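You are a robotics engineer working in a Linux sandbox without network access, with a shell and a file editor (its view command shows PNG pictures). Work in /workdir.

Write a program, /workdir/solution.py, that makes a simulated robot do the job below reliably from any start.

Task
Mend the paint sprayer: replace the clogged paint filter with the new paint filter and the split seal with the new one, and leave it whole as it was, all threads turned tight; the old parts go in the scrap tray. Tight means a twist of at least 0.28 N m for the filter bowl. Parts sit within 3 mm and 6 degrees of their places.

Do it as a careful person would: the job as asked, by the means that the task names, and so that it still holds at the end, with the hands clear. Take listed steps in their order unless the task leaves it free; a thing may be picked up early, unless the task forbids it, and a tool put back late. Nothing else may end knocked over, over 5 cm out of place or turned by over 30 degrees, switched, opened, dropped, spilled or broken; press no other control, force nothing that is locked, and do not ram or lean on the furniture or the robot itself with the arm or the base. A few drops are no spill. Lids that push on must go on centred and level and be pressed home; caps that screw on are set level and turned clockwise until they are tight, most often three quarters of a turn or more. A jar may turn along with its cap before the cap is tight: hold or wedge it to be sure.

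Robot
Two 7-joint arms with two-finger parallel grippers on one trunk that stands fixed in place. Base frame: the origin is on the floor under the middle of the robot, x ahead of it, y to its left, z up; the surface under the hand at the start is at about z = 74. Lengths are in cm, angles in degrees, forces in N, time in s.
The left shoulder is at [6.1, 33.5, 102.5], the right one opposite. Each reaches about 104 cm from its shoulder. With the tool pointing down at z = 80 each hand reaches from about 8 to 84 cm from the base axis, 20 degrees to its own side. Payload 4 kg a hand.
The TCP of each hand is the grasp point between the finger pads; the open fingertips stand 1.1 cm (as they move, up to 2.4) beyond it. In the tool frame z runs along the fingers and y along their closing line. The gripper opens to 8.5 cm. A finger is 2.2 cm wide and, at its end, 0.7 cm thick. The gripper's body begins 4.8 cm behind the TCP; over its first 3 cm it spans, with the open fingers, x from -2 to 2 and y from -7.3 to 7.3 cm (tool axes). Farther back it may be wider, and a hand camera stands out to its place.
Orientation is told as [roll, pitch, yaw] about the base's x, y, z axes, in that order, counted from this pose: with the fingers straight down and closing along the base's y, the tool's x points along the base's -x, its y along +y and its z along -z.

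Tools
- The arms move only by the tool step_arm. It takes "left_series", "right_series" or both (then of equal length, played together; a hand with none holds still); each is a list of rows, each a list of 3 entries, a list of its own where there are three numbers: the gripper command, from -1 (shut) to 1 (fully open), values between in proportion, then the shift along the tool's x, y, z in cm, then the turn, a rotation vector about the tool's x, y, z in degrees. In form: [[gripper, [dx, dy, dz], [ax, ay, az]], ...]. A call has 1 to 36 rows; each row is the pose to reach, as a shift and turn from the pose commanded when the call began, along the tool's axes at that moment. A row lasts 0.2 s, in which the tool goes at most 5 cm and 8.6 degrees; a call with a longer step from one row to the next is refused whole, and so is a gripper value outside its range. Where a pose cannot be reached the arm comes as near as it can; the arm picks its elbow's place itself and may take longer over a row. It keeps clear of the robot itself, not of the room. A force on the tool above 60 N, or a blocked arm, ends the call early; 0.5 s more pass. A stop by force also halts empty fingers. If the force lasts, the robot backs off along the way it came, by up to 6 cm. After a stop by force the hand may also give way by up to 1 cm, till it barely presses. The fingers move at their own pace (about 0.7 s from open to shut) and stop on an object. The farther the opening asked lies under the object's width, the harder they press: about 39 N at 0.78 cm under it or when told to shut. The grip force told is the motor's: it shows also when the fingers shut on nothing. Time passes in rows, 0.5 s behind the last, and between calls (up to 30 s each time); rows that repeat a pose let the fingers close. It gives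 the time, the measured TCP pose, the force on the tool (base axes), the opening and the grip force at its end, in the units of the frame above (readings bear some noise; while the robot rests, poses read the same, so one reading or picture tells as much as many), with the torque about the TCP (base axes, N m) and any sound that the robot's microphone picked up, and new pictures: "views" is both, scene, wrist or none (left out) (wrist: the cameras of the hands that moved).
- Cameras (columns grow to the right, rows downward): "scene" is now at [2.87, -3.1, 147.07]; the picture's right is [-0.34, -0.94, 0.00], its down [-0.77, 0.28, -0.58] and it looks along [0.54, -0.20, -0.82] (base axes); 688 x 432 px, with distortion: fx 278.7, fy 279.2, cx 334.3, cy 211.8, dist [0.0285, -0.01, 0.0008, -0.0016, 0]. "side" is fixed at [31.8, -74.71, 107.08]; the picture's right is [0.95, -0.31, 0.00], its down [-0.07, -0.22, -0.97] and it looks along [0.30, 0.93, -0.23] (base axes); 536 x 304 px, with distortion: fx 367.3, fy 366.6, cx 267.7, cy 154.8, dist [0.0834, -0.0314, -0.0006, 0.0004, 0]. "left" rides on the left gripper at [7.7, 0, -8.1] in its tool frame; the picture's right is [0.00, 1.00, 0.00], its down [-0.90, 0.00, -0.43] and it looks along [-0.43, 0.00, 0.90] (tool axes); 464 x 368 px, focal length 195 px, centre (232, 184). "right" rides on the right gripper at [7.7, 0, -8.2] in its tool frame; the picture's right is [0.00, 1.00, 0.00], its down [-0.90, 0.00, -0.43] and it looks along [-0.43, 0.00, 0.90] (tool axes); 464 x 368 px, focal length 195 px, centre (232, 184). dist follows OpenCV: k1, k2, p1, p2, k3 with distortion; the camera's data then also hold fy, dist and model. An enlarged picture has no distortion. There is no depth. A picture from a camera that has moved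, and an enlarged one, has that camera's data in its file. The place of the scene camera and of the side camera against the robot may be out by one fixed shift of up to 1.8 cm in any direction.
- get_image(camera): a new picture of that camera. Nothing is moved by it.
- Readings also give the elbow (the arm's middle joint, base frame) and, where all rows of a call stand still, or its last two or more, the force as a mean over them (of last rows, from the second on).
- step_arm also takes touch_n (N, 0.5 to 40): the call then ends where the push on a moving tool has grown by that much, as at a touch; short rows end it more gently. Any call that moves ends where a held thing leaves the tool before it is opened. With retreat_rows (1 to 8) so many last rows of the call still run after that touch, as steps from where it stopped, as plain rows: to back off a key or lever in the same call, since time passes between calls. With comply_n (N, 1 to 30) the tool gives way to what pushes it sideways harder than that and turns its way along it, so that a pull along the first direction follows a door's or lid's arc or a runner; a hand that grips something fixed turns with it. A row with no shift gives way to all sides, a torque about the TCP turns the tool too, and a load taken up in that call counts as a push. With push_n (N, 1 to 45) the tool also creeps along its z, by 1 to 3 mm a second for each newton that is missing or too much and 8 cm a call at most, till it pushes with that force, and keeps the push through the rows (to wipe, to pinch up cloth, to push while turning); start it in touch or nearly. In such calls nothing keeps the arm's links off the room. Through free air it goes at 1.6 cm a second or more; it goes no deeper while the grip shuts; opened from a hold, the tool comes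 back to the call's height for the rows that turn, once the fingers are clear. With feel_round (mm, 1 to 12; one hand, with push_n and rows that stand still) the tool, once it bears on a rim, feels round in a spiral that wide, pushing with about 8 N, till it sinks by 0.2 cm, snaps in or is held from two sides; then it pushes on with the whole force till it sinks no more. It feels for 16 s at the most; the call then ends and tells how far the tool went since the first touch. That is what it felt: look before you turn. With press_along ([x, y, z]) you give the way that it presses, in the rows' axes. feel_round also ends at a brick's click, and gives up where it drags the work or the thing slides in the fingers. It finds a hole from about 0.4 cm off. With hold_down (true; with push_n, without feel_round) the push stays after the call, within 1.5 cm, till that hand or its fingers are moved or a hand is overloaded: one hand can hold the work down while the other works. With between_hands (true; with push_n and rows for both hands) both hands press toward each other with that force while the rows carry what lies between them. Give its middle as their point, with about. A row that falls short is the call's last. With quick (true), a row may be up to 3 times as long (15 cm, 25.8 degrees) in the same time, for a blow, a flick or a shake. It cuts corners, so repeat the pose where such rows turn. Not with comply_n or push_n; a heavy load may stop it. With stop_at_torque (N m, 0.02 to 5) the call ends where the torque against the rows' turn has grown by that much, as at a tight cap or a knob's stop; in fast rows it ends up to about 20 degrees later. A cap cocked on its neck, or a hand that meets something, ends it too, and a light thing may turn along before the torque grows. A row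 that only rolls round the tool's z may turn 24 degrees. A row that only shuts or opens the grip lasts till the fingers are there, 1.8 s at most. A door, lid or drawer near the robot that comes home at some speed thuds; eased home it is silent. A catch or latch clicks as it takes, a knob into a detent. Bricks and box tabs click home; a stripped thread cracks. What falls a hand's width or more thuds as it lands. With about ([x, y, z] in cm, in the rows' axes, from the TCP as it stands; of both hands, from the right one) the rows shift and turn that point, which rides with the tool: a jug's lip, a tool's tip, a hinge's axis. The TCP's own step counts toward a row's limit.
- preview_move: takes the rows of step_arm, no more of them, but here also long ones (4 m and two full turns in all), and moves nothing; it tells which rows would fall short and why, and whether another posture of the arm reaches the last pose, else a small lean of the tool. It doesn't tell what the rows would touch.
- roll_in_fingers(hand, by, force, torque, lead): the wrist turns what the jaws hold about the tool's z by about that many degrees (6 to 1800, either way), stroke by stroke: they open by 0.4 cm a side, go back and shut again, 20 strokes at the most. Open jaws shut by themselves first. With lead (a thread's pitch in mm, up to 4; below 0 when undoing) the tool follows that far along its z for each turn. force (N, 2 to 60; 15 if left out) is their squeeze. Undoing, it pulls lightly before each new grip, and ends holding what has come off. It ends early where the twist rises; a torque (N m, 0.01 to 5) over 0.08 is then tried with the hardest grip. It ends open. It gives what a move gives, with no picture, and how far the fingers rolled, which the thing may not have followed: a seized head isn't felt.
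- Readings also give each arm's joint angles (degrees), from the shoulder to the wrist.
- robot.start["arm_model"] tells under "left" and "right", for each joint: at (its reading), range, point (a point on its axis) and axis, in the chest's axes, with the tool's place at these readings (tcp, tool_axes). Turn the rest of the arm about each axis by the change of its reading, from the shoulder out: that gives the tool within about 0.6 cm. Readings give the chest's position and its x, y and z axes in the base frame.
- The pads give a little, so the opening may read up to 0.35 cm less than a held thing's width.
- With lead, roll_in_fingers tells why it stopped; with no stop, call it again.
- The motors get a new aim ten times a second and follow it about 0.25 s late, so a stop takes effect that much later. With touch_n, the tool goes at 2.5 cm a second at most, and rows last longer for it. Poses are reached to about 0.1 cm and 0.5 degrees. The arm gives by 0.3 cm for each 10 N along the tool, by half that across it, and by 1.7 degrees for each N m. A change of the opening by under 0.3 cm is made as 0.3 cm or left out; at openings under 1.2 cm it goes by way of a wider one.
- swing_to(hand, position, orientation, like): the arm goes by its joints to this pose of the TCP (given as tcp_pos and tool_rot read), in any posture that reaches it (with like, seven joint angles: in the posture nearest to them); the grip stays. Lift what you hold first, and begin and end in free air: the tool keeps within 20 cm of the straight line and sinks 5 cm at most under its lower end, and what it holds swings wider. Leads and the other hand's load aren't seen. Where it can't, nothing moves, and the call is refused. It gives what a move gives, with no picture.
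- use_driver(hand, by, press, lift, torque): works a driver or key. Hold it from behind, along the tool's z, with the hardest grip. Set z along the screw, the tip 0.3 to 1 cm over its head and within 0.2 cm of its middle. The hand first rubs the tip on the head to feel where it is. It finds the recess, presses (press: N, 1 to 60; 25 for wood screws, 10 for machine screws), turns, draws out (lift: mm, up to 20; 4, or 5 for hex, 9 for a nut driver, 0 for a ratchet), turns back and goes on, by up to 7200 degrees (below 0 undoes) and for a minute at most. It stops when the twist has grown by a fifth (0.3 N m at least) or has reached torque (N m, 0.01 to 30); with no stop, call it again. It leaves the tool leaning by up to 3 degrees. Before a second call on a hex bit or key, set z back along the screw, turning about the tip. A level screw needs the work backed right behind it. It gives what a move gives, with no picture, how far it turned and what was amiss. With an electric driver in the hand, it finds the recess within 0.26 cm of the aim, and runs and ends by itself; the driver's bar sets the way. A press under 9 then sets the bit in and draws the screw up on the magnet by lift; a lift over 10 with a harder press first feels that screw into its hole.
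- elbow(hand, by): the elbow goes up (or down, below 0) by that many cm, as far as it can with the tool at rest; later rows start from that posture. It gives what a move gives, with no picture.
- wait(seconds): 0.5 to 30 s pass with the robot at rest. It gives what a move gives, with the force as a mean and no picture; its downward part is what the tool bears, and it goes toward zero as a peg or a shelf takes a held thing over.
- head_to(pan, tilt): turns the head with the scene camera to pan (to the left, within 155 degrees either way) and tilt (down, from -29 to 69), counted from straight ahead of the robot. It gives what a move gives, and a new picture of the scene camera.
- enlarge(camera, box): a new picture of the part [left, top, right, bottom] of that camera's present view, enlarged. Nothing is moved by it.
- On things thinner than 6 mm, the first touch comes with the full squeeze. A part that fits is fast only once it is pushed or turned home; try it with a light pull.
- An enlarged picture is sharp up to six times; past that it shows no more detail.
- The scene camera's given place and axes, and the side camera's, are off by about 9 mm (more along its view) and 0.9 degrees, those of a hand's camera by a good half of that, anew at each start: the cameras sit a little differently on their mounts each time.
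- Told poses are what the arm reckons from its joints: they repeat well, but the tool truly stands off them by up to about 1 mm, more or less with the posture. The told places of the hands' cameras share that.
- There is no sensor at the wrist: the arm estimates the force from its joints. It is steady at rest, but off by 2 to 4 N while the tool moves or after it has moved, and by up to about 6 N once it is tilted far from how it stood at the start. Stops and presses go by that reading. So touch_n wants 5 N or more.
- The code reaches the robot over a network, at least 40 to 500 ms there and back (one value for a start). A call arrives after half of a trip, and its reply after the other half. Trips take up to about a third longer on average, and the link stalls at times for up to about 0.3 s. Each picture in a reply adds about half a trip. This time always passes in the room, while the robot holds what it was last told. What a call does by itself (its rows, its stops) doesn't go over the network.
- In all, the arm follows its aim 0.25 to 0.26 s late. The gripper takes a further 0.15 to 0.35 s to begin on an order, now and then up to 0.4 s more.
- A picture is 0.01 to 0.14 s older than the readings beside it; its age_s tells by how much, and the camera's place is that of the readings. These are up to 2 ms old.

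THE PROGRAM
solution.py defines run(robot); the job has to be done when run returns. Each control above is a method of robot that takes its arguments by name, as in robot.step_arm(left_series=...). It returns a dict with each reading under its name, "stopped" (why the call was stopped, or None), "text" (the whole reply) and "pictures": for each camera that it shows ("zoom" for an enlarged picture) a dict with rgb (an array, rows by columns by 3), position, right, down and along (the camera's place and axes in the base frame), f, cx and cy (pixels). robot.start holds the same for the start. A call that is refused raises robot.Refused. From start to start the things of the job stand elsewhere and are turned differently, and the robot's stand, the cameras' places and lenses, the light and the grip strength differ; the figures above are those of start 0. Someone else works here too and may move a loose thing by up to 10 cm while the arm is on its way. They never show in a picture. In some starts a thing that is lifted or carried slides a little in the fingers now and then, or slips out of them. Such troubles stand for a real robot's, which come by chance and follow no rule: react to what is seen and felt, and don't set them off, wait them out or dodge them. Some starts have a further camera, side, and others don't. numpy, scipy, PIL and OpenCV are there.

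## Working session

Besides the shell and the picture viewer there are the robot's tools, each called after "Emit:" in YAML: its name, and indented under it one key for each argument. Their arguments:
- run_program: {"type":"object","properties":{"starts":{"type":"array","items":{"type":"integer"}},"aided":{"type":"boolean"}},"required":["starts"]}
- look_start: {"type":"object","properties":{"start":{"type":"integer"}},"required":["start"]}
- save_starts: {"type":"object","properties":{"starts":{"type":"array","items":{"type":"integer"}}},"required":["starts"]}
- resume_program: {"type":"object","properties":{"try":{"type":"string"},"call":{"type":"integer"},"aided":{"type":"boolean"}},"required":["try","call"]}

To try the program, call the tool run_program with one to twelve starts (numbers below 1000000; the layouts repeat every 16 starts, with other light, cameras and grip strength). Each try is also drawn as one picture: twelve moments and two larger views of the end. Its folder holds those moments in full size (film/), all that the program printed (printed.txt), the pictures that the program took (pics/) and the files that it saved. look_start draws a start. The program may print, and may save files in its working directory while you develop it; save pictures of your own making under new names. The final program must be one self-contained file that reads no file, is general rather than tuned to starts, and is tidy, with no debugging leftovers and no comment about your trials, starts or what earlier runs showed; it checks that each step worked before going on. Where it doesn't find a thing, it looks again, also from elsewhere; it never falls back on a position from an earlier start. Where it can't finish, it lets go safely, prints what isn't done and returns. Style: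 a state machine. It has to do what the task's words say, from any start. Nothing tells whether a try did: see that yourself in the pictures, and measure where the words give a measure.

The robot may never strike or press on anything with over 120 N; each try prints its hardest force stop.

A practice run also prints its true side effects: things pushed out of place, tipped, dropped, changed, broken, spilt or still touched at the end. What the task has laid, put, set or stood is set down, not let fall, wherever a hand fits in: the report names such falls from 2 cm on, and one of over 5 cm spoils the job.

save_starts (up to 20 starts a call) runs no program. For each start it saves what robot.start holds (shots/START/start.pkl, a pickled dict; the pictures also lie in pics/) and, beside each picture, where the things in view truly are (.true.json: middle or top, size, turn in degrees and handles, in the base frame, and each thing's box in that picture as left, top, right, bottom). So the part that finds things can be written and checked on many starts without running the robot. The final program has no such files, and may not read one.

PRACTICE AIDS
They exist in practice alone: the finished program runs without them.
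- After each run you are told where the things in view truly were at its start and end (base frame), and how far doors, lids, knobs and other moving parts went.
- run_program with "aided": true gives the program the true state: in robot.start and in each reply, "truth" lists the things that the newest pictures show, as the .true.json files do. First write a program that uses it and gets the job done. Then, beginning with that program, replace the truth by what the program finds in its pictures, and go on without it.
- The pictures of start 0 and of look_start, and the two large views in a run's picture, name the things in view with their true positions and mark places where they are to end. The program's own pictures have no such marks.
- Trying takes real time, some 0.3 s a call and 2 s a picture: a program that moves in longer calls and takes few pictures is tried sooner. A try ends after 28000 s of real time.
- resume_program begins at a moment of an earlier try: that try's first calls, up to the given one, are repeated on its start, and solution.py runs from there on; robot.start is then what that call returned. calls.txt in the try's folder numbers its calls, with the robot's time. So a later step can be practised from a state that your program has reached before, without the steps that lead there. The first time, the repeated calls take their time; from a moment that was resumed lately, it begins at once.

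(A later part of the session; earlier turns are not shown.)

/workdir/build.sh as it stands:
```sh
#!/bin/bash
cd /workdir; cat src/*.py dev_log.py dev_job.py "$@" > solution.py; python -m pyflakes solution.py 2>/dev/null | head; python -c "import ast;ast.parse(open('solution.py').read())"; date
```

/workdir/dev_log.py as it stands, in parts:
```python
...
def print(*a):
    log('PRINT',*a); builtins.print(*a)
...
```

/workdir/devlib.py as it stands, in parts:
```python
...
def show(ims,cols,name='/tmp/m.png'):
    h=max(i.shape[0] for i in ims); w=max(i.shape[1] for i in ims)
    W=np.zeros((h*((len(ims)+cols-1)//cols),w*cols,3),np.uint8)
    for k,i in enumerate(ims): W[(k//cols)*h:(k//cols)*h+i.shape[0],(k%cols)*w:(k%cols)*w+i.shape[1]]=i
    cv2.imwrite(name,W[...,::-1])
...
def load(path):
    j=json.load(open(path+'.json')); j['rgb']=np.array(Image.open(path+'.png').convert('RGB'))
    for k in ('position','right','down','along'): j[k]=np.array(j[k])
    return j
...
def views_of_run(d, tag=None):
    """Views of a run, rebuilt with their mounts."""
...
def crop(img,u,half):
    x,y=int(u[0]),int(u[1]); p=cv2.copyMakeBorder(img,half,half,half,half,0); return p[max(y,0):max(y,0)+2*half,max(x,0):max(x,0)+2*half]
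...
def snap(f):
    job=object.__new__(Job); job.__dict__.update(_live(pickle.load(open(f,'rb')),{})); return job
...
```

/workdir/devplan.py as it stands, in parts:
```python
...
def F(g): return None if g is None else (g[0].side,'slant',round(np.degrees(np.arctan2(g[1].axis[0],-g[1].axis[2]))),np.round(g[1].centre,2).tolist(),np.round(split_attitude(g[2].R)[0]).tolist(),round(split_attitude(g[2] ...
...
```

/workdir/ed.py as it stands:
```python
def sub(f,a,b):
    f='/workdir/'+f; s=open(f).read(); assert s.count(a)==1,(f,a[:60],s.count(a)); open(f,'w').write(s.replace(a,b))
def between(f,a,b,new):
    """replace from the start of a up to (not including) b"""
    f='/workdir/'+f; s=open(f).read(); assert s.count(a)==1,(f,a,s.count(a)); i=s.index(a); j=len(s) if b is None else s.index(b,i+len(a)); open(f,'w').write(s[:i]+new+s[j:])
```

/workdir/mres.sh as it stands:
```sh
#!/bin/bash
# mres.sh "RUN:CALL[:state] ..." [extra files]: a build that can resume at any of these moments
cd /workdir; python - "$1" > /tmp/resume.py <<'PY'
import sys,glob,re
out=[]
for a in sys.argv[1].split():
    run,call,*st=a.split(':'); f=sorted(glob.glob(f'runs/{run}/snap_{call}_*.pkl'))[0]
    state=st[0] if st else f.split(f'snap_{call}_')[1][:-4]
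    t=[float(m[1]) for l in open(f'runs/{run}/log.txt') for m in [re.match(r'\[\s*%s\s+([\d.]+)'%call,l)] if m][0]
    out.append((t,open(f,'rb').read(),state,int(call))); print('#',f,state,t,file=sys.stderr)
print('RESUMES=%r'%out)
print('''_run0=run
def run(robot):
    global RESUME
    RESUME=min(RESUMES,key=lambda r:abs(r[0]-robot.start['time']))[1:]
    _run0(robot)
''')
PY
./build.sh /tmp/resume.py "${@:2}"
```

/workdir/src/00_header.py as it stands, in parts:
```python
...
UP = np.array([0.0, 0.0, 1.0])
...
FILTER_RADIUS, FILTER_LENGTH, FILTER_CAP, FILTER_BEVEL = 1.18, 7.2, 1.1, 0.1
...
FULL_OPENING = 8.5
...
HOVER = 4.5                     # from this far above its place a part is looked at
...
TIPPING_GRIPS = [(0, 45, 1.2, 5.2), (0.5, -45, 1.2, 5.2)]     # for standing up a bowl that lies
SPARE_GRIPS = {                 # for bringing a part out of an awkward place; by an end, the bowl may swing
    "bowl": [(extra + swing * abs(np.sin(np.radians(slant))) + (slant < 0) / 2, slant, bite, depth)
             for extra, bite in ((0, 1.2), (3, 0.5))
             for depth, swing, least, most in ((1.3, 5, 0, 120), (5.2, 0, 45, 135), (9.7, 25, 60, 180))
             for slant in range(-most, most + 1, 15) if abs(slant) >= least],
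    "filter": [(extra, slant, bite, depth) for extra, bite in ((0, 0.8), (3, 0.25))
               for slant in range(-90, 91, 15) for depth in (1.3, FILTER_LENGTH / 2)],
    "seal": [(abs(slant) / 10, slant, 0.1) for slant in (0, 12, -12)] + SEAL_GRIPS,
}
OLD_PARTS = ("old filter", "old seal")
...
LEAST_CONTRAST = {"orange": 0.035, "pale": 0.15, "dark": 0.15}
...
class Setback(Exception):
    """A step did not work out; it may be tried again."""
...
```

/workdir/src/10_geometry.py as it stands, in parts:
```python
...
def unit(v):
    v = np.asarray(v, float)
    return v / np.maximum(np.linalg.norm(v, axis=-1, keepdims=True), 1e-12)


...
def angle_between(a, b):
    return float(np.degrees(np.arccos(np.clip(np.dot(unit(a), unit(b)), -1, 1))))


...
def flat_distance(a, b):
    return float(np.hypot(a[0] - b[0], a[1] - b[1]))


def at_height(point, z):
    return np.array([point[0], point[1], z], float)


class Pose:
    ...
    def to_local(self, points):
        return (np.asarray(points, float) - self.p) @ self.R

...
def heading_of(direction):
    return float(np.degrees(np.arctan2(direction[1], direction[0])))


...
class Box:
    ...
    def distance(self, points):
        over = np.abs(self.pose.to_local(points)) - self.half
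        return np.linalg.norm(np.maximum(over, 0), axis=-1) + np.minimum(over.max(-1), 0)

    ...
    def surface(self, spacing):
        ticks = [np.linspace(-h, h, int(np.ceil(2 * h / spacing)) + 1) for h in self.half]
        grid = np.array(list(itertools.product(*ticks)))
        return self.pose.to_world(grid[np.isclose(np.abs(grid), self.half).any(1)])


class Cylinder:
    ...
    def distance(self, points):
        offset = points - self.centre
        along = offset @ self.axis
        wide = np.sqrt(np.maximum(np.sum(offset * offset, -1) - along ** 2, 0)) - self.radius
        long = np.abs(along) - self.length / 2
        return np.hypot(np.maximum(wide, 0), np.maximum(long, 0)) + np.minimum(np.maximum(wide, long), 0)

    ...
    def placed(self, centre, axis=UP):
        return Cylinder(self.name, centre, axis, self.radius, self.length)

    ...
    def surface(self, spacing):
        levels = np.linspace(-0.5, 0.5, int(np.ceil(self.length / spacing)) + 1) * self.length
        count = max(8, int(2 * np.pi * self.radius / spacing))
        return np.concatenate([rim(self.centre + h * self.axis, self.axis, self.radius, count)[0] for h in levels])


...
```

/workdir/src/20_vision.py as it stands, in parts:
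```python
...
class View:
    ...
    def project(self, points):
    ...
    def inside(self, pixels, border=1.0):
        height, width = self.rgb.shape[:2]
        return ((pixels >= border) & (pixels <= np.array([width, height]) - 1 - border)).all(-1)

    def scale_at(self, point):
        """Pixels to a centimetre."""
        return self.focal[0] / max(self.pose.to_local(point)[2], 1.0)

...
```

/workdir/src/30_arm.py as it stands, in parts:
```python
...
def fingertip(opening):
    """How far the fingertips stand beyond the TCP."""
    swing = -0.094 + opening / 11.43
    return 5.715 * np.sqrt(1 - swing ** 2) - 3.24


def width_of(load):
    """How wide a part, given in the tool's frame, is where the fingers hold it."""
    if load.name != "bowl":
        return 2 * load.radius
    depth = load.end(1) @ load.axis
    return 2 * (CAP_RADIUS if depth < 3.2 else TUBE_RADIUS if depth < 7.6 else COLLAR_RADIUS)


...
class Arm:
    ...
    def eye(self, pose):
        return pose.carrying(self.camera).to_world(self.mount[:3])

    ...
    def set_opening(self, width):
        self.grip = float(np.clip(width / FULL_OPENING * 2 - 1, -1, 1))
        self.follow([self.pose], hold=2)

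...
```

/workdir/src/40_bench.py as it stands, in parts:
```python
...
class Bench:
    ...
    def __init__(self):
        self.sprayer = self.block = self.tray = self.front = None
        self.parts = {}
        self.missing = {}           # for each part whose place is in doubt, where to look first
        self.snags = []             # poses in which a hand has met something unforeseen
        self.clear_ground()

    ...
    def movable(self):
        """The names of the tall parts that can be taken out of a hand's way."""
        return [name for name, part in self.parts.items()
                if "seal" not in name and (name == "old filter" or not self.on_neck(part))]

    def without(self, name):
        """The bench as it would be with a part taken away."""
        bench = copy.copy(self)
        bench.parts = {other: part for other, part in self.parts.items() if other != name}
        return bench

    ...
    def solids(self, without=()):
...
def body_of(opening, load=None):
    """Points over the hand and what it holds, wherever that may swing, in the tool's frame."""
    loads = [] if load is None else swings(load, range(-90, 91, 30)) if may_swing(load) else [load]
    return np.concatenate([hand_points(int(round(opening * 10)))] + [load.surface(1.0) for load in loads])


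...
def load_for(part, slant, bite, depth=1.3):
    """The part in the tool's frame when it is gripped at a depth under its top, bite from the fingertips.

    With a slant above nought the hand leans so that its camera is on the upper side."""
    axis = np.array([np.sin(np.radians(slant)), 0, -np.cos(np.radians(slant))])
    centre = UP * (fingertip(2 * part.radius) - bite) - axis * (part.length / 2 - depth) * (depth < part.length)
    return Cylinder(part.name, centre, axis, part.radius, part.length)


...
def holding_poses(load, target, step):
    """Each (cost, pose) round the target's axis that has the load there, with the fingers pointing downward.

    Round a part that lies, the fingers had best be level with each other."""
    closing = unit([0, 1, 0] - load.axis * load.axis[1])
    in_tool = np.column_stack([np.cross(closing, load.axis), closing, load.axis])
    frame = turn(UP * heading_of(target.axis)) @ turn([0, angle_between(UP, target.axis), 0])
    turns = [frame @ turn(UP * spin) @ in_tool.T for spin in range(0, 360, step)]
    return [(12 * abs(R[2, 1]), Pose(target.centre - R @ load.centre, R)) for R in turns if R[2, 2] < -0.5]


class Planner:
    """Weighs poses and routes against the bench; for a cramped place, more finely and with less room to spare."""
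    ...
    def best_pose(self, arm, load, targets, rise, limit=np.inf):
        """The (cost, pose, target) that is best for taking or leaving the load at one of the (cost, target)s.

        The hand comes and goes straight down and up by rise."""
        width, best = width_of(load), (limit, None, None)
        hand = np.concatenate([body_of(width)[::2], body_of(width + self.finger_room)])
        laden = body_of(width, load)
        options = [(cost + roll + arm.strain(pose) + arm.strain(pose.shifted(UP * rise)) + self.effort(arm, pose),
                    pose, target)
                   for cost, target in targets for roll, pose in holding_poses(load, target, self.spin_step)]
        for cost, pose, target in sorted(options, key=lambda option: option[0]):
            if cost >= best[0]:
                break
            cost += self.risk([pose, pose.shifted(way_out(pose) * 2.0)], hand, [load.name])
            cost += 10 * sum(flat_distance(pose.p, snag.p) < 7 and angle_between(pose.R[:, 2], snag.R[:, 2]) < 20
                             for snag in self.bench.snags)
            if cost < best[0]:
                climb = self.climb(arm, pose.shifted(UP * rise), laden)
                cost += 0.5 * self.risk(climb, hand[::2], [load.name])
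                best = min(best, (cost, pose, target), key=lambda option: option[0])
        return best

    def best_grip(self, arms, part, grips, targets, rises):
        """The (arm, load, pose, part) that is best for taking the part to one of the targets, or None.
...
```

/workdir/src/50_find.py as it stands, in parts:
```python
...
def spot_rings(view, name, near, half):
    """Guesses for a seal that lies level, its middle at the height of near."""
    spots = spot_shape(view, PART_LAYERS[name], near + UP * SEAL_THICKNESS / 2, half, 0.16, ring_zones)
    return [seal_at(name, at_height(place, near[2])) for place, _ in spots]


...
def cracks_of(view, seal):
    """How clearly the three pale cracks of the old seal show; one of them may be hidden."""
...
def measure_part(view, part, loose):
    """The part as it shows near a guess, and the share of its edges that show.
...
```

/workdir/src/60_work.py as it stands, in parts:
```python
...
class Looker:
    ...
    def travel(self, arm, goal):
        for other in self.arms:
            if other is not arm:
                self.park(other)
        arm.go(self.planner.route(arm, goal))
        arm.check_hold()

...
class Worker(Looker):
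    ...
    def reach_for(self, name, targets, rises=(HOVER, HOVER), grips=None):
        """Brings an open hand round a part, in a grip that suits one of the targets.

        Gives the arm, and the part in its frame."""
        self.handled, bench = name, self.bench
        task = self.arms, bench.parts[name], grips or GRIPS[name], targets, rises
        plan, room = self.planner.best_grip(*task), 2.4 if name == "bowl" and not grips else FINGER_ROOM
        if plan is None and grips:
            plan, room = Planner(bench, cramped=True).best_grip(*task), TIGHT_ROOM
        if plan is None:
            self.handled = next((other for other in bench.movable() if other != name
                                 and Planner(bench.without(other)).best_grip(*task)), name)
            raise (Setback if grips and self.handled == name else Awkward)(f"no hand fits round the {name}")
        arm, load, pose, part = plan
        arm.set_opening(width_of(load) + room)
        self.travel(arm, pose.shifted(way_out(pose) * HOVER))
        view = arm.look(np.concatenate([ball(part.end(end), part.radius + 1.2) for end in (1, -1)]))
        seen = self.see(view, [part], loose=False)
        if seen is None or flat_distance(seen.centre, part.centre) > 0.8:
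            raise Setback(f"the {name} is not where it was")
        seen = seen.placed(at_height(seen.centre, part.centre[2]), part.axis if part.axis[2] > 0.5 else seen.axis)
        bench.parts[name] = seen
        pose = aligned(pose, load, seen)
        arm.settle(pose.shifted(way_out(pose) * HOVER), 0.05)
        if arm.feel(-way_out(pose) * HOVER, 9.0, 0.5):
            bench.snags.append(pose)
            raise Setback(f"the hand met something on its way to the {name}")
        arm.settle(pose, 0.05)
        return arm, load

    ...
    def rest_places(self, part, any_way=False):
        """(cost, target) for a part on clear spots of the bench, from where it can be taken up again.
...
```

View /workdir/runs/062_start13/film.png

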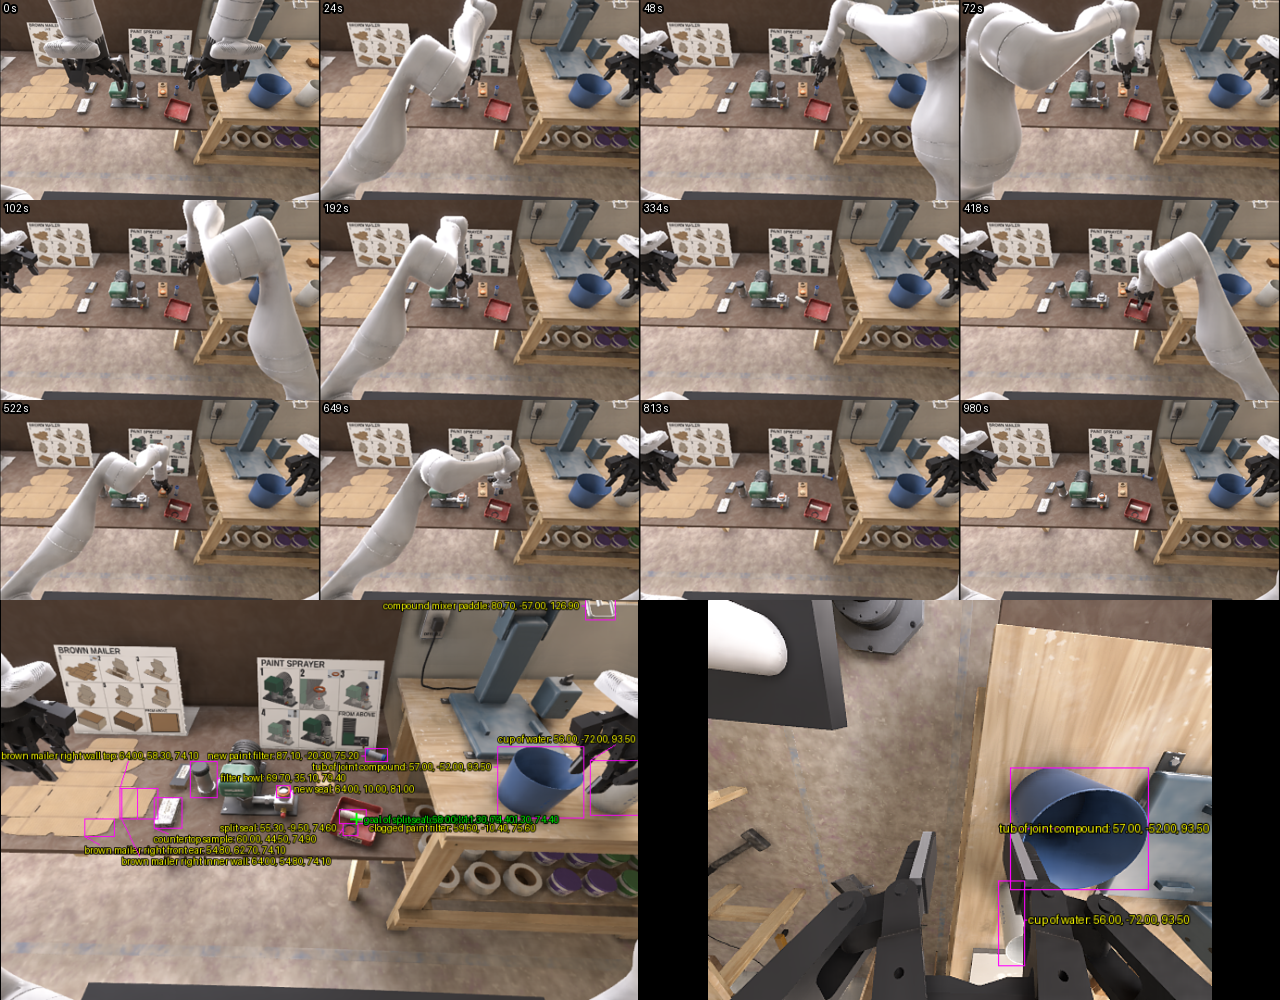

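```bash
cd /workdir; cat > t52.py <<'E'
from devplan import *
for d in ('062_start0','062_start3','062_start7'):
    fs=sorted(glob.glob(f'runs/{d}/snap*_bring_out.pkl'),key=lambda f:int(f.split('snap_')[1].split('_')[0]))
    j=snap(fs[-1]); b=j.bench; print(d,fs[-1],j.handled)
    p=b.parts['new filter']
    print({k:(v.centre.round(1).tolist(),v.axis.round(2).tolist()) for k,v in b.parts.items()},'tray',b.tray.p,heading_of(b.tray.R[:,0]),'sprayer',b.sprayer.p,heading_of(b.sprayer.R[:,0]),'local',b.sprayer.to_local(p.centre),p.axis@b.sprayer.R,'traylocal',b.tray.to_local(p.centre),p.axis@b.tray.R)
    T=j.rest_places(p,True); task=j.arms,p,SPARE_GRIPS['filter'],T,(HOVER,HOVER)
    for o in b.movable():
        if o!=p.name: print(o,F(Planner(b.without(o)).best_grip(*task)),F(Planner(b.without(o),True).best_grip(*task)))
    j.planner=Planner(b,True)
    print(sorted([(round(float(s.distance(p.surface(.5)).min()),2),s.name) for s in b.solids([p.name])])[:4])
E
time python t52.py
```

```text
062_start0 runs/062_start0/snap_404_bring_out.pkl new filter
{'old filter': ([49.2, -15.6, 75.6], [0.18, 0.98, 0.0]), 'old seal': ([53.8, -16.6, 74.6], [0.0, 0.0, 1.0]), 'new seal': ([59.0, 5.0, 81.0], [0.0, 0.0, 1.0]), 'new filter': ([51.8, -9.7, 75.2], [1.0, -0.06, 0.0]), 'bowl': ([69.5, 5.1, 79.4], [0.0, 0.0, 1.0])} tray [ 50.74 -17.32  74.  ] 86.25745166330779 sprayer [59.    5.02 74.  ] -0.032939919645158966 local [ -7.17 -14.71   1.18] [ 1.   -0.06  0.  ] traylocal [ 7.69 -0.58  1.18] [ 0. -1.  0.]
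old filter None None
bowl None None
[(0.0, 'bench'), (0.01, 'tray'), (1.21, 'old filter'), (1.82, 'tray')]
062_start3 runs/062_start3/snap_360_bring_out.pkl new filter
{'old filter': ([63.0, -25.7, 75.6], [-0.86, 0.52, 0.0]), 'new seal': ([59.0, -0.1, 81.0], [0.0, 0.0, 1.0]), 'new filter': ([76.6, 6.0, 75.2], [0.98, -0.19, 0.0]), 'bowl': ([68.1, 0.8, 79.4], [0.0, 0.0, 1.0])} tray [ 61.2  -25.55  74.  ] 58.305764522353414 sprayer [58.99 -0.08 74.  ] 0.06598353231059662 local [17.58  6.09  1.18] [ 0.98 -0.19  0.  ] traylocal [34.94  3.53  1.18] [ 0.35 -0.94  0.  ]
old filter None None
bowl None None
[(-0.17, 'motor plate'), (0.02, 'bench'), (1.77, 'motor foot'), (3.13, 'motor')]
062_start7 runs/062_start7/snap_391_bring_out.pkl new filter
{'old filter': ([51.8, 10.5, 75.6], [-0.11, 0.99, 0.0]), 'old seal': ([56.1, 7.4, 74.6], [0.0, 0.0, 1.0]), 'new seal': ([59.0, 25.0, 81.0], [0.0, 0.0, 1.0]), 'new filter': ([68.9, 31.3, 75.2], [1.0, -0.09, 0.0]), 'bowl': ([68.3, 27.6, 79.4], [0.0, 0.0, 1.0])} tray [53.59  8.97 74.  ] 57.753619632245424 sprayer [59.02 24.99 74.  ] -0.14786526137287126 local [9.89 6.35 1.18] [ 1.   -0.08  0.  ] traylocal [27.08 -1.05  1.18] [ 0.46 -0.89  0.  ]
old filter None None
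bowl None None
[(-0.23, 'motor plate'), (0.0, 'bench'), (0.13, 'bowl'), (0.79, 'pedestal')]
real	0m53.420s
user	0m53.359s
sys	0m0.084s
```

```bash
cd /workdir; for d in runs/0[1-6]*; do if ! grep -q "DROPS" $d/solution.py 2>/dev/null && [ -f $d/printed.txt ] && grep -q -E "not in the fingers|not where|does not show in" $d/printed.txt; then echo "$d: $(grep -E 'not in the fingers|not where|does not show in' $d/printed.txt | head -3 | tr '\n' '|' | cut -c1-200)"; fi; done; for d in runs/0[1-6]*; do grep -q "DROPS" $d/solution.py 2>/dev/null || echo $d; done | sed 's/.*start//' | sort -un | wc -l
```

```text
runs/023_start104: scrap_seal: the old seal is not in the fingers|
runs/023_start108: put_on_bowl: the bowl is not where it was|
runs/027_start115: put_on_bowl: the bowl is not where it was|
runs/030_start128: take_off_bowl: the bowl is not where it was|
runs/044_start215: scrap_filter: the old filter is not where it was|
runs/055_start414: take_off_bowl: the bowl is not in the fingers|
86
```

```bash
cd /workdir; for d in runs/0[1-6]*; do if ! grep -q "DROPS" $d/solution.py 2>/dev/null && [ -f $d/printed.txt ] && grep -q -v -E "^The sprayer is mended|^$" $d/printed.txt; then echo "$d: $(grep -v -E '^The sprayer is mended|^$' $d/printed.txt | head -2 | tr '\n' '|' | cut -c1-210)"; fi; done | grep -v "^runs/01[0-5]"
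```

```text
runs/018_start4: take_off_bowl: the bowl does not come off its thread|
runs/018_start7: take_off_bowl: the bowl does not come off its thread|
runs/020_start1: ['time: 553.6', 'right_tcp_pos: [58.9, 5.16, 88.61]', 'right_tool_rot: [-0.4, 10.9, -150.2]', 'right_contact_force: [-0.8, 0.6, -0.6]', 'right_wrist_torque: [-0.17, 0.0, 0.04]', 'right_opening: 2.32', 'right_gr
runs/021_start1: ['time: 553.6', 'right_tcp_pos: [58.9, 5.16, 88.61]', 'right_tool_rot: [-0.4, 10.9, -150.2]', 'right_contact_force: [-0.8, 0.6, -0.6]', 'right_opening: 2.32', 'right_grasp_force: 27.2', "stopped in row 12 (righ
runs/022_start1: ['time: 439.8', 'right_tcp_pos: [59.11, 5.09, 82.88]', 'right_tool_rot: [-0.1, 0.7, -120.3]', 'right_contact_force: [-0.6, 0.4, 0.0]', 'right_opening: 4.13', 'right_grasp_force: 23.0', "stopped in row 16 (right
runs/023_start103: scrap_seal: the left hand was stopped: stopped in row 27 (left hand): the held thing left the tool; the commanded pose is now the measured one|
runs/023_start104: scrap_seal: the old seal is not in the fingers|
runs/023_start107: scrap_seal: the left hand was stopped: the way is out of reach|
runs/023_start108: put_on_bowl: the bowl is not where it was|
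runs/023_start110: scrap_seal: the old seal does not come free|
runs/023_start111: scrap_filter: the left hand was stopped: stopped in row 16 (left hand): the held thing left the tool; the commanded pose is now the measured one|
runs/024_start110: ['left_tcp_pos: [58.91, 5.19, 83.2]', 'left_contact_force: [-0.3, -0.3, -0.7]', 'left_opening: 5.66', 'left_grasp_force: 0.1'] []|[] [('split seal', [59.0, 5.0, 81.0], 0)]|
runs/025_start104: ['left_tcp_pos: [58.98, 4.98, 83.16]', 'left_contact_force: [0.1, -1.4, -1.0]', 'left_opening: 5.72', 'left_grasp_force: 0.1'] []|[] [('split seal', [59.0, 5.0, 81.0], 0)]|
runs/026_start107: scrap_seal: the left hand was stopped: the way is out of reach|
runs/027_start114: survey: the sprayer and the new seal do not show|
runs/027_start115: put_on_bowl: the bowl is not where it was|
runs/027_start120: put_on_bowl: the left hand was stopped: stopped in row 11 (left hand): the arm was blocked; the commanded pose is now the measured one|
runs/030_start115: The bowl has not come down on its thread.|The bowl has not come down on its thread.|
runs/030_start124: The bowl has not come down on its thread.|The bowl has not come down on its thread.|
runs/030_start125: The bowl has not come down on its thread.|The bowl has not come down on its thread.|
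runs/030_start128: The bowl has not come down on its thread.|take_off_bowl: the bowl is not where it was|
runs/030_start132: calibrate: it found no way there; nothing moved|The bowl has not come down on its thread.|
runs/030_start134: The bowl has not come down on its thread.|The bowl has not come down on its thread.|
runs/030_start135: The bowl has not come down on its thread.|The bowl has not come down on its thread.|
runs/031_start139: scrap_seal: the left hand was stopped: the way is out of reach|recover: the hand cannot bring the old seal to its place|
runs/031_start141: take_off_bowl: the left hand was stopped: stopped in row 14 (left hand): the held thing left the tool; the commanded pose is now the measured one|The bowl does not show anywhere.|
runs/031_start147: calibrate: the right hand was stopped: the way is out of reach|chart: the right hand was stopped: the way is out of reach|
runs/034_start141: time: 282.4|left_tcp_pos: [56.57, 34.05, 90.62]|
runs/037_start12: stand_bowl: the fingers met something on their way to the bowl|Not done: the clogged filter is not in the tray; the split seal is not in the tray; the new seal is not fitted; the new filter is not fitted; the b
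runs/038_start2: stand_bowl: no hand fits round the bowl|Not done: the clogged filter is not in the tray; the split seal is not in the tray; the new seal is not fitted; the new filter is not fitted; the bowl is not on; the bowl
runs/040_start0: Not done: the clogged filter is not in the tray; the split seal is not in the tray; the new seal is not fitted; the new filter is not fitted; the bowl is not on; the bowl is not tight.|
runs/041_start1: Not done: the split seal is not in the tray; the new seal is not fitted; the new filter is not fitted; the bowl is not on; the bowl is not tight.|
runs/042_start3: Not done: the split seal is not in the tray; the new seal is not fitted; the new filter is not fitted; the bowl is not on; the bowl is not tight.|
runs/043_start2: Not done: the split seal is not in the tray; the new seal is not fitted; the new filter is not fitted; the bowl is not on; the bowl is not tight.|
runs/044_start209: put_on_bowl: the left hand was stopped: stopped in row 8 (left hand): the held thing left the tool; the commanded pose is now the measured one|put_on_bowl: no hand fits round the bowl|
runs/044_start212: fit_filter: no hand fits round the new filter|
runs/044_start215: take_off_bowl: the left hand was stopped: stopped in row 4 (left hand): the held thing left the tool; the commanded pose is now the measured one|take_off_bowl: the left hand was stopped: stopped in row 8 (left 
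runs/044_start217: fit_filter: the right hand was stopped: stopped in row 11 (right hand): the held thing left the tool; the commanded pose is now the measured one|fit_filter: no hand fits round the new filter|
runs/045_start215: 311.9 [59.04, 24.94, 92.94] 4.87 [42.86, -45.88, 111.12] 8.5 None|[('new seal', [66.5, 12.5, 76.6], 0), ('new paint filter', [56.6, 32.3, 78.4], 0), ('filter bowl', [59.1, 25.0, 88.1], 0), ('split seal', [59.1,
runs/046_start215: 313.8 [59.09, 24.92, 99.93] 4.87 [42.86, -45.88, 111.12] 8.5 None|[('new seal', [66.5, 12.5, 76.6], 0), ('new paint filter', [56.6, 32.3, 78.4], 0), ('filter bowl', [59.1, 24.9, 95.1], 0), ('clogged paint filte
runs/047_start215: 316.9 [69.39, 22.5, 88.74] 4.87 [42.87, -45.87, 111.11] 8.5 None|[('new seal', [66.5, 12.5, 76.6], 0), ('new paint filter', [56.6, 32.3, 78.4], 0), ('filter bowl', [69.4, 22.5, 83.9], 0), ('clogged paint filter
runs/048_start3: put_on_bowl: the left hand was stopped: stopped in row 5 (left hand): the held thing left the tool; the commanded pose is now the measured one|
runs/048_start5: put_on_bowl: the left hand was stopped: stopped in row 3 (left hand): the held thing left the tool; the commanded pose is now the measured one|
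runs/051_start0: drop 4.5 0.6 ([69.5, 5.1, 79.4], 0) dict_keys(['name', 'centre', 'size', 'yaw', 'tilt', 'foot_top_z'])|drop 4.5 3 ([69.7, 5.1, 79.4], 0) |
runs/052_start8: drop 4.5 0.6 ([68.4, 6.3, 79.4], 0) dict_keys(['name', 'centre', 'size', 'yaw', 'tilt', 'foot_top_z'])|drop 4.5 3 ([68.4, 6.3, 79.4], 0) |
runs/055_start404: put_on_bowl: the left hand was stopped: stopped in row 3 (left hand): the held thing left the tool; the commanded pose is now the measured one|bring_out: the bowl met something before it was down|
runs/055_start414: take_off_bowl: the bowl is not in the fingers|
runs/056_start404: {'left_tcp_pos': [70.7, 7.68, 82.41], 'left_tool_rot': [-16.9, 29.2, -175.9], 'left_contact_force': [-4.0, 1.9, 0.9], 'left_wrist_torque': [-0.11, -0.56, -0.14], 'left_opening': 5.4, 'left_grasp_force': 23.8, '
runs/057_start404: {'left_tcp_pos': [61.11, 31.48, 97.31], 'left_tool_rot': [-0.7, 28.8, 30.4], 'left_contact_force': [1.7, 1.1, -0.7], 'left_mean force': [1.75, 1.02, -0.39], 'left_wrist_torque': [0.08, 0.29, 0.1], 'left_opening
runs/058_start4: Traceback (most recent call last):|  File "<frozen runpy>", line 203, in _run_module_as_main|
runs/059_start300: Not done: the clogged filter is not in the tray; the split seal is not in the tray; the new seal is not fitted; the new filter is not fitted; the bowl is not on; the bowl is not tight.|
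runs/060_start4: Not done: the clogged filter is not in the tray; the split seal is not in the tray; the new seal is not fitted; the new filter is not fitted; the bowl is not on; the bowl is not tight.|
runs/061_start2: Not done: the clogged filter is not in the tray; the split seal is not in the tray; the new seal is not fitted; the new filter is not fitted; the bowl is not on; the bowl is not tight.|
```

```bash
cd /workdir; cat > t53.py <<'E'
from devlib import *
ims=[]
for d,P in (('runs/062_start5',[54.9,-4.1,76.3]),('runs/062_start11',[59.7,4.7,74.7])):
    V=views_of_run(d); k=0
    for v in V:
        t=v.truth.get('split seal')
        if t and np.linalg.norm(np.array(t['centre'])-P)<0.5 and v.inside(v.project(np.array(P)),30) and k<5:
            s=v.scale_at(np.array(P)); c=crop(v.rgb,v.project(np.array(P)),int(6*s)); ims.append(cv2.resize(c,(250,250),interpolation=cv2.INTER_CUBIC)); k+=1; print(d,v.r['n'],v.r['tag'],round(s,1),t)
show(ims,5)
E
python t53.py; grep -n -A12 "DROPPED old seal" runs/062_start5/log.txt | cut -c1-200;  grep -n -A14 "DROPPED old seal" runs/062_start11/log.txt | cut -c1-200
```

```text
runs/062_start5 223 locate/views/look 18.9 {'name': 'split seal', 'centre': [54.9, -4.1, 76.3], 'size': [4.1, 4.1, 0.5], 'yaw': -6.0, 'tilt': 141, 'foot_top_z': [74.8, 77.9]}
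runs/062_start5 225 locate/views/look 15.8 {'name': 'split seal', 'centre': [54.9, -4.1, 76.3], 'size': [4.1, 4.1, 0.5], 'yaw': -6.0, 'tilt': 141, 'foot_top_z': [74.8, 77.9]}
runs/062_start5 227 overviews/views/look 4.7 {'name': 'split seal', 'centre': [54.9, -4.1, 76.3], 'size': [4.1, 4.1, 0.5], 'yaw': -6.0, 'tilt': 141, 'foot_top_z': [74.8, 77.9]}
runs/062_start5 229 overviews/views/look 4.8 {'name': 'split seal', 'centre': [54.9, -4.1, 76.3], 'size': [4.1, 4.1, 0.5], 'yaw': -6.0, 'tilt': 141, 'foot_top_z': [74.8, 77.9]}
runs/062_start5 231 overviews/views/look 5.4 {'name': 'split seal', 'centre': [54.9, -4.1, 76.3], 'size': [4.1, 4.1, 0.5], 'yaw': -6.0, 'tilt': 141, 'foot_top_z': [74.8, 77.9]}
runs/062_start11 140 locate/views/look 15.6 {'name': 'split seal', 'centre': [59.7, 4.7, 74.7], 'size': [4.1, 4.1, 0.5], 'yaw': -66.0, 'tilt': 166, 'foot_top_z': [73.8, 75.7]}
runs/062_start11 142 locate/views/look 17.3 {'name': 'split seal', 'centre': [59.7, 4.7, 74.7], 'size': [4.1, 4.1, 0.5], 'yaw': -66.0, 'tilt': 166, 'foot_top_z': [73.8, 75.7]}
runs/062_start11 144 overviews/views/look 4.6 {'name': 'split seal', 'centre': [59.7, 4.7, 74.7], 'size': [4.1, 4.1, 0.5], 'yaw': -66.0, 'tilt': 166, 'foot_top_z': [73.8, 75.7]}
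runs/062_start11 146 overviews/views/look 5.1 {'name': 'split seal', 'centre': [59.7, 4.7, 74.7], 'size': [4.1, 4.1, 0.5], 'yaw': -66.0, 'tilt': 166, 'foot_top_z': [73.8, 75.7]}
runs/062_start11 148 overviews/views/look 4.6 {'name': 'split seal', 'centre': [59.7, 4.7, 74.7], 'size': [4.1, 4.1, 0.5], 'yaw': -66.0, 'tilt': 166, 'foot_top_z': [73.8, 75.7]}
88:[217  665.2  99.4] DROPPED old seal 0.48 [55.46 -4.05 83.55]
89-[217  665.2  99.4] PRINT scrap_seal: dev drop
90-[217  665.2  99.4] STATE recover
91-[221  674.2  99.4] STATE decide
92-[221  674.2  99.4] STATE find_part
93-[227  687.5 100.1] see old seal [58.77  0.05 81.04] [0. 0. 1.] 0.07 1 truth ([54.9, -4.1, 76.3], 141)
94-[229  691.4 100.5] see old seal [59.06  0.05 81.04] [0. 0. 1.] -0.0 1 truth ([54.9, -4.1, 76.3], 141)
95-[231  694.2 100.9] see old seal [58.91  0.05 81.04] [0. 0. 1.] -0.01 1 truth ([54.9, -4.1, 76.3], 141)
96-[234  700.9 101.6] see old seal [59.14  0.13 81.04] [0. 0. 1.] 0.01 1 truth ([54.9, -4.1, 76.3], 141)
97-[237  708.9 102.0] see old seal [58.77 -0.11 81.04] [0. 0. 1.] 0.17 1 truth ([54.9, -4.1, 76.3], 141)
98-[242  718.6 102.7] LOCATED old seal False   truth ([54.9, -4.1, 76.3], 141)
99-[242  718.6 102.7] PRINT The old seal does not show anywhere.
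100-[242  718.6 102.7] STATE decide
53:[134  384.7  37.4] DROPPED old seal 0.16 [58.41  8.62 85.06]
54-[134  384.7  37.4] PRINT scrap_seal: dev drop
55-[134  384.7  37.4] STATE recover
56-[138  392.9  37.5] STATE decide
57-[138  392.9  37.5] STATE find_part
58-[140  396.4  38.4] see old seal [58.91  9.79 81.04] [0. 0. 1.] -0.01 1 truth ([59.7, 4.7, 74.7], 166)
59-[142  399.4  39.1] see old seal [58.93  9.78 81.04] [0. 0. 1.] 0.03 1 truth ([59.7, 4.7, 74.7], 166)
60-[144  404.0  39.6] see old seal [58.93  9.57 81.04] [0. 0. 1.] 0.09 1 truth ([59.7, 4.7, 74.7], 166)
61-[146  406.6  40.0] see old seal [59.07  9.91 81.04] [0. 0. 1.] 0.01 1 truth ([59.7, 4.7, 74.7], 166)
62-[148  409.5  40.4] see old seal [58.83 10.18 81.04] [0. 0. 1.] 0.13 1 truth ([59.7, 4.7, 74.7], 166)
63-[150  412.5  40.8] see old seal [58.96  9.73 81.04] [0. 0. 1.] 0.12 1 truth ([59.7, 4.7, 74.7], 166)
64-[152  415.6  41.2] see old seal [58.96  9.81 81.04] [0. 0. 1.] 0.02 1 truth ([59.7, 4.7, 74.7], 166)
65-[156  422.5  41.9] LOCATED old seal False   truth ([59.7, 4.7, 74.7], 166)
66-[156  422.5  41.9] PRINT The old seal does not show anywhere.
67-[156  422.5  41.9] STATE decide
```

View /tmp/m.png

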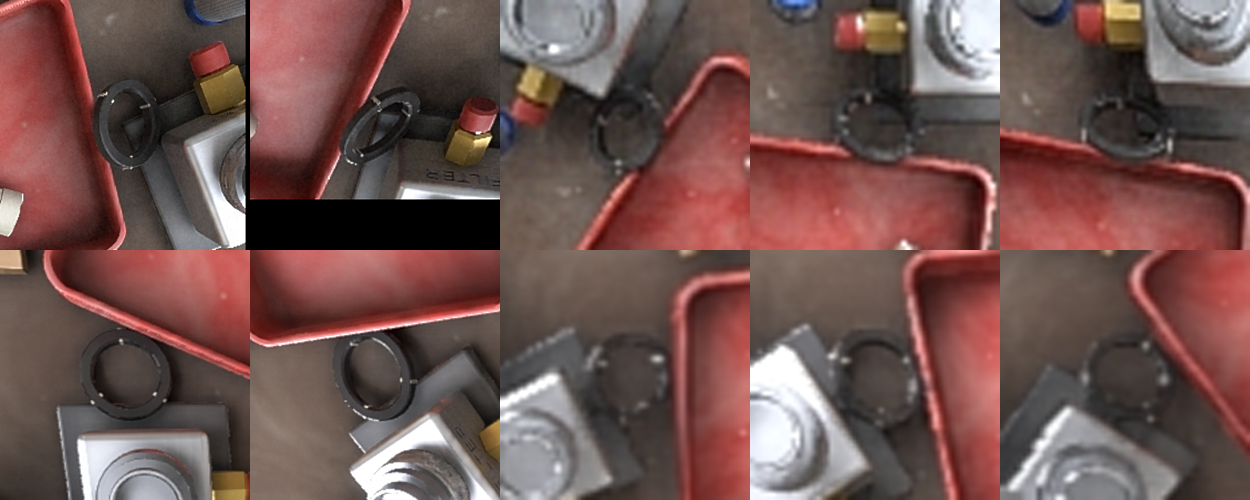

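```bash
cd /workdir; cat > t54.py <<'E'
from devlib import *
LEAST_CONTRAST['dark']=0.0
for d,P in (('runs/062_start5',[54.9,-4.1,76.3]),('runs/062_start11',[59.7,4.7,74.7])):
    V=views_of_run(d); k=0; P=np.array(P)
    for v in V:
        t=v.truth.get('split seal')
        if t and np.linalg.norm(np.array(t['centre'])-P)<0.5 and v.inside(v.project(P),30) and k<4:
            k+=1; G=spot_rings(v,'old seal',at_height(P,74.6),11.)
            out=[]
            for g in G:
                p,s=measure_part(v,g,True); out.append((round(flat_distance(g.centre,P),1),round(s,2),round(float(cracks_of(v,p)),2),round(angle_between(p.axis,UP))))
            print(d,v.r['n'],out)
E
python t54.py; ls -d runs/0*_start* | wc -l; grep -l "DROPPED old seal" runs/*/log.txt | wc -l;  grep -l "DROPPED new seal" runs/*/log.txt | wc -l; grep -h -A40 "DROPPED old seal" runs/*/log.txt | grep "LOCATED old seal" | cut -c1-150
```

```text
runs/062_start5 223 [(4.9, np.float64(0.42), 0.13, 3), (11.0, np.float64(0.24), 0.02, 0), (3.6, np.float64(0.35), 0.2, 4), (14.7, np.float64(0.24), 0.06, 1)]
runs/062_start5 225 [(7.4, np.float64(0.33), 0.12, 0), (10.7, np.float64(0.21), 0.04, 4), (4.6, np.float64(0.49), 0.08, 7), (6.8, np.float64(0.25), 0.43, 7)]
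runs/062_start5 227 [(4.5, np.float64(0.63), 0.0, 4), (2.7, np.float64(0.46), 0.08, 2), (6.9, np.float64(0.64), 0.03, 4), (12.7, np.float64(0.34), 0.02, 0)]
runs/062_start5 229 [(3.1, np.float64(0.62), 0.03, 0), (4.3, np.float64(0.4), 0.02, 0), (6.7, np.float64(0.85), -0.01, 2), (7.1, np.float64(0.53), 0.03, 1)]
runs/062_start11 140 [(0.4, np.float64(0.63), 0.07, 1), (5.8, np.float64(0.56), 0.06, 0), (7.7, np.float64(0.22), 0.1, 0), (10.5, np.float64(0.44), 0.19, 0)]
runs/062_start11 142 [(0.6, np.float64(0.39), 0.17, 8), (6.7, np.float64(0.32), 0.08, 0), (10.6, np.float64(0.33), 0.12, 5), (10.5, np.float64(0.58), 0.06, 0)]
runs/062_start11 144 [(16.0, np.float64(0.34), 0.07, 3), (12.3, np.float64(0.47), 0.01, 1), (8.8, np.float64(0.33), 0.02, 0), (8.0, np.float64(0.3), 0.01, 1)]
runs/062_start11 146 [(5.5, np.float64(0.79), -0.01, 0), (0.4, np.float64(0.76), 0.09, 0), (15.9, np.float64(0.37), 0.03, 7), (7.2, np.float64(0.66), 0.02, 0)]
225
16
15
[202  513.2  54.8] LOCATED old seal False   truth ([61.0, 15.1, 76.7], 118)
[143  415.3  22.2] LOCATED old seal True [ 51.78 -10.34  74.64] [0. 0. 1.] truth ([51.8, -10.3, 74.6], 0)
[166  451.2  45.5] LOCATED old seal True [82.92 16.38 74.24] [0. 0. 1.] truth ([83.1, 16.3, 74.2], 0)
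[183  486.6  53.4] LOCATED old seal True [82.7  16.09 74.41] [0.04 0.26 0.96] truth ([83.1, 16.3, 74.2], 0)
[176  473.1  35.9] LOCATED old seal True [ 52.89 -16.18  74.64] [0. 0. 1.] truth ([52.9, -16.2, 74.6], 0)
[255  673.4  65.7] LOCATED old seal True [49.66 -2.95 74.64] [0. 0. 1.] truth ([49.6, -3.0, 74.6], 0)
[237  596.8  50.1] LOCATED old seal False   truth ([62.8, 10.1, 76.0], 68)
[224  590.2  51.3] LOCATED old seal True [53.23 -4.54 74.24] [0. 0. 1.] truth ([53.3, -4.5, 74.2], 0)
[212  580.0  70.6] LOCATED old seal True [61.65 16.9  74.23] [0.23 0.   0.97] truth ([61.8, 16.9, 74.2], 0)
[235  629.2  85.0] LOCATED old seal True [61.92 16.93 74.24] [0. 0. 1.] truth ([61.8, 16.9, 74.2], 0)
[171  507.2  45.5] LOCATED old seal True [53.65 -8.44 74.24] [0. 0. 1.] truth ([53.6, -8.5, 74.2], 180)
[209  610.7  69.2] LOCATED old seal True [ 53.76 -16.61  74.64] [0. 0. 1.] truth ([53.7, -16.7, 74.6], 180)
[156  422.5  41.9] LOCATED old seal False   truth ([59.7, 4.7, 74.7], 166)
[161  476.9  47.5] LOCATED old seal True [55.19 -9.54 74.64] [0. 0. 1.] truth ([55.3, -9.5, 74.6], 180)
[138  416.7  40.0] LOCATED old seal True [67.89 10.08 74.64] [0. 0. 1.] truth ([68.0, 10.0, 74.6], 0)
[178  486.2  45.2] LOCATED old seal False   truth ([47.5, -4.4, 2.1], 90)
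[242  718.6 102.7] LOCATED old seal False   truth ([54.9, -4.1, 76.3], 141)
[149  443.6  41.5] LOCATED old seal True [58.   18.16 74.12] [ 0.18 -0.25  0.95] truth ([58.1, 18.0, 74.2], 0)
[178  526.4  81.3] LOCATED old seal True [58.15 17.98 74.24] [0. 0. 1.] truth ([58.1, 18.0, 74.2], 0)
[135  422.6  40.6] LOCATED old seal True [ 52.79 -15.98  74.64] [0. 0. 1.] truth ([52.8, -15.9, 74.6], 180)
```

```bash
cd /workdir; cat > /tmp/e.py <<'E'
from ed import *
sub('src/00_header.py','''SPARE_GRIPS = {  ''','''LENGTHWISE = 360                # in place of a slant: the fingers close along the part's axis
SPARE_GRIPS = {  ''')
sub('src/00_header.py','''               for slant in range(-90, 91, 15) for depth in (1.3, FILTER_LENGTH / 2)],
''','''               for slant in range(-90, 91, 15) for depth in (1.3, FILTER_LENGTH / 2)]
              + [(extra, LENGTHWISE, bite, aside) for extra, bite in ((4, 0.8), (7, 0.25)) for aside in (-0.3, 0.3)],
''')
sub('src/30_arm.py','''    if load.name != "bowl":
        return 2 * load.radius
''','''    if load.name != "bowl":
        return load.length if abs(load.axis[1]) > 0.9 else 2 * load.radius
''')
sub('src/40_bench.py','''    With a slant above nought the hand leans so that its camera is on the upper side."""
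''','''    With a slant above nought the hand leans so that its camera is on the upper side.
    Gripped lengthwise, the part lies by depth to the camera's side."""
    if slant == LENGTHWISE:
        return part.placed([depth, 0, fingertip(part.length) - bite], [0, 1, 0])
''')
sub('src/40_bench.py','''    closing = unit([0, 1, 0] - load.axis * load.axis[1])
    in_tool = np.column_stack([np.cross(closing, load.axis), closing, load.axis])
''','''    across = np.eye(3)[1 if abs(load.axis[1]) < 0.9 else 0]
    across = unit(across - load.axis * (load.axis @ across))
    in_tool = np.column_stack([np.cross(across, load.axis), across, load.axis])
''')
sub('src/40_bench.py','''body_of(width + self.finger_room)])''','''body_of(min(width + self.finger_room, FULL_OPENING))])''')
sub('src/60_work.py','''        arm.set_opening(width_of(load) + room)
        self.travel(''','''        arm.set_opening(width_of(load) + room)
        bench.snags.append(pose)
        self.travel(''')
sub('src/60_work.py','''            bench.snags.append(pose)
            raise Setback(f"the hand met something on its way to the {name}")
''','''            raise Setback(f"the hand met something on its way to the {name}")
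        bench.snags.pop()
''')
sub('src/40_bench.py','''# poses in which a hand has met something unforeseen''','''# poses that a hand has set out for, and not reached''')
sub('src/60_work.py','''                                 and Planner(bench.without(other)).best_grip(*task)), name)''','''                                 and Planner(bench.without(other), bool(grips)).best_grip(*task)), name)''')
E
python /tmp/e.py; cat > t52.py <<'E'
from devplan import *
for d in ('062_start0','062_start3','062_start7'):
    fs=sorted(glob.glob(f'runs/{d}/snap*_bring_out.pkl'),key=lambda f:int(f.split('snap_')[1].split('_')[0]))
    j=snap(fs[-1]); b=j.bench; print(d,fs[-1],j.handled)
    p=b.parts['new filter']
    T=j.rest_places(p,True); task=j.arms,p,SPARE_GRIPS['filter'],T,(HOVER,HOVER)
    print(F(Planner(b).best_grip(*task)),F(Planner(b,True).best_grip(*task)))
    for o in b.movable():
        if o!=p.name: print(o,F(Planner(b.without(o)).best_grip(*task)),F(Planner(b.without(o),True).best_grip(*task)))
E
time python t52.py
```

```text
062_start0 runs/062_start0/snap_404_bring_out.pkl new filter
('left', 'slant', 180, [0.3, 0.0, 1.33], [0.0, 0.0, 0.0], 86) ('left', 'slant', 180, [0.3, 0.0, 1.33], [0.0, 0.0, 0.0], 86)
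old filter ('left', 'slant', 180, [0.3, 0.0, 1.33], [0.0, 0.0, 0.0], 86) ('left', 'slant', 180, [0.3, 0.0, 1.33], [0.0, 0.0, 0.0], 86)
bowl ('left', 'slant', 180, [0.3, 0.0, 1.33], [0.0, 0.0, 0.0], 86) ('left', 'slant', 180, [0.3, 0.0, 1.33], [0.0, 0.0, 0.0], 86)
062_start3 runs/062_start3/snap_360_bring_out.pkl new filter
None None
old filter None None
bowl ('right', 'slant', 180, [-0.3, 0.0, 1.33], [59.0, -11.0, 0.0], -101) ('right', 'slant', 180, [-0.3, 0.0, 1.33], [59.0, -11.0, 0.0], -101)
062_start7 runs/062_start7/snap_391_bring_out.pkl new filter
None None
old filter None None
bowl ('left', 'slant', 180, [-0.3, 0.0, 1.33], [30.0, -3.0, 0.0], -95) ('left', 'slant', 180, [-0.3, 0.0, 1.33], [20.0, -2.0, 0.0], 85)
real	1m35.575s
user	1m35.097s
sys	0m0.075s
```

```bash
cd /workdir; for d in 0 3 7; do grep -n -E "STATE (fit_filter|bring_out)|DROPPED new filter" runs/062_start$d/log.txt | head -5 | cut -c1-100; done
```

```text
148:[286  796.9 106.8] STATE fit_filter
151:[299  821.4 107.2] DROPPED new filter 0.3 [60.82 -2.24 85.61]
178:[331  899.3 130.6] STATE fit_filter
180:[331  899.3 130.8] STATE bring_out
199:[355  989.3 173.1] STATE fit_filter
125:[254  639.9  83.1] STATE fit_filter
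129:[268  664.5  83.7] DROPPED new filter 0.46 [70.69 -1.48 92.55]
149:[287  707.4 100.0] STATE fit_filter
151:[287  707.4 100.2] STATE bring_out
172:[311  780.9 130.6] STATE fit_filter
81:[159  467.9  60.9] STATE bring_out
151:[277  724.2 121.8] STATE fit_filter
155:[292  755.9 122.6] DROPPED new filter 0.94 [59.02 24.99 90.73]
184:[328  830.9 147.0] STATE fit_filter
186:[328  830.9 147.2] STATE bring_out
```

```bash
cd /workdir; ./mres.sh "062_start0:331 062_start3:287 062_start7:328 062_start13:281"; ls runs/062_start0/snap_331* runs/062_start3/snap_287* runs/062_start7/snap_328*
```

```text
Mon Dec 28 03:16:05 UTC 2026
runs/062_start0/snap_331_bring_out.pkl
runs/062_start0/snap_331_fit_filter.pkl
runs/062_start3/snap_287_bring_out.pkl
runs/062_start3/snap_287_fit_filter.pkl
runs/062_start7/snap_328_bring_out.pkl
runs/062_start7/snap_328_fit_filter.pkl# runs/062_start0/snap_331_bring_out.pkl bring_out 899.3
# runs/062_start3/snap_287_bring_out.pkl bring_out 707.4
# runs/062_start7/snap_328_bring_out.pkl bring_out 830.9
# runs/062_start13/snap_281_fit_filter.pkl fit_filter 727.1
```

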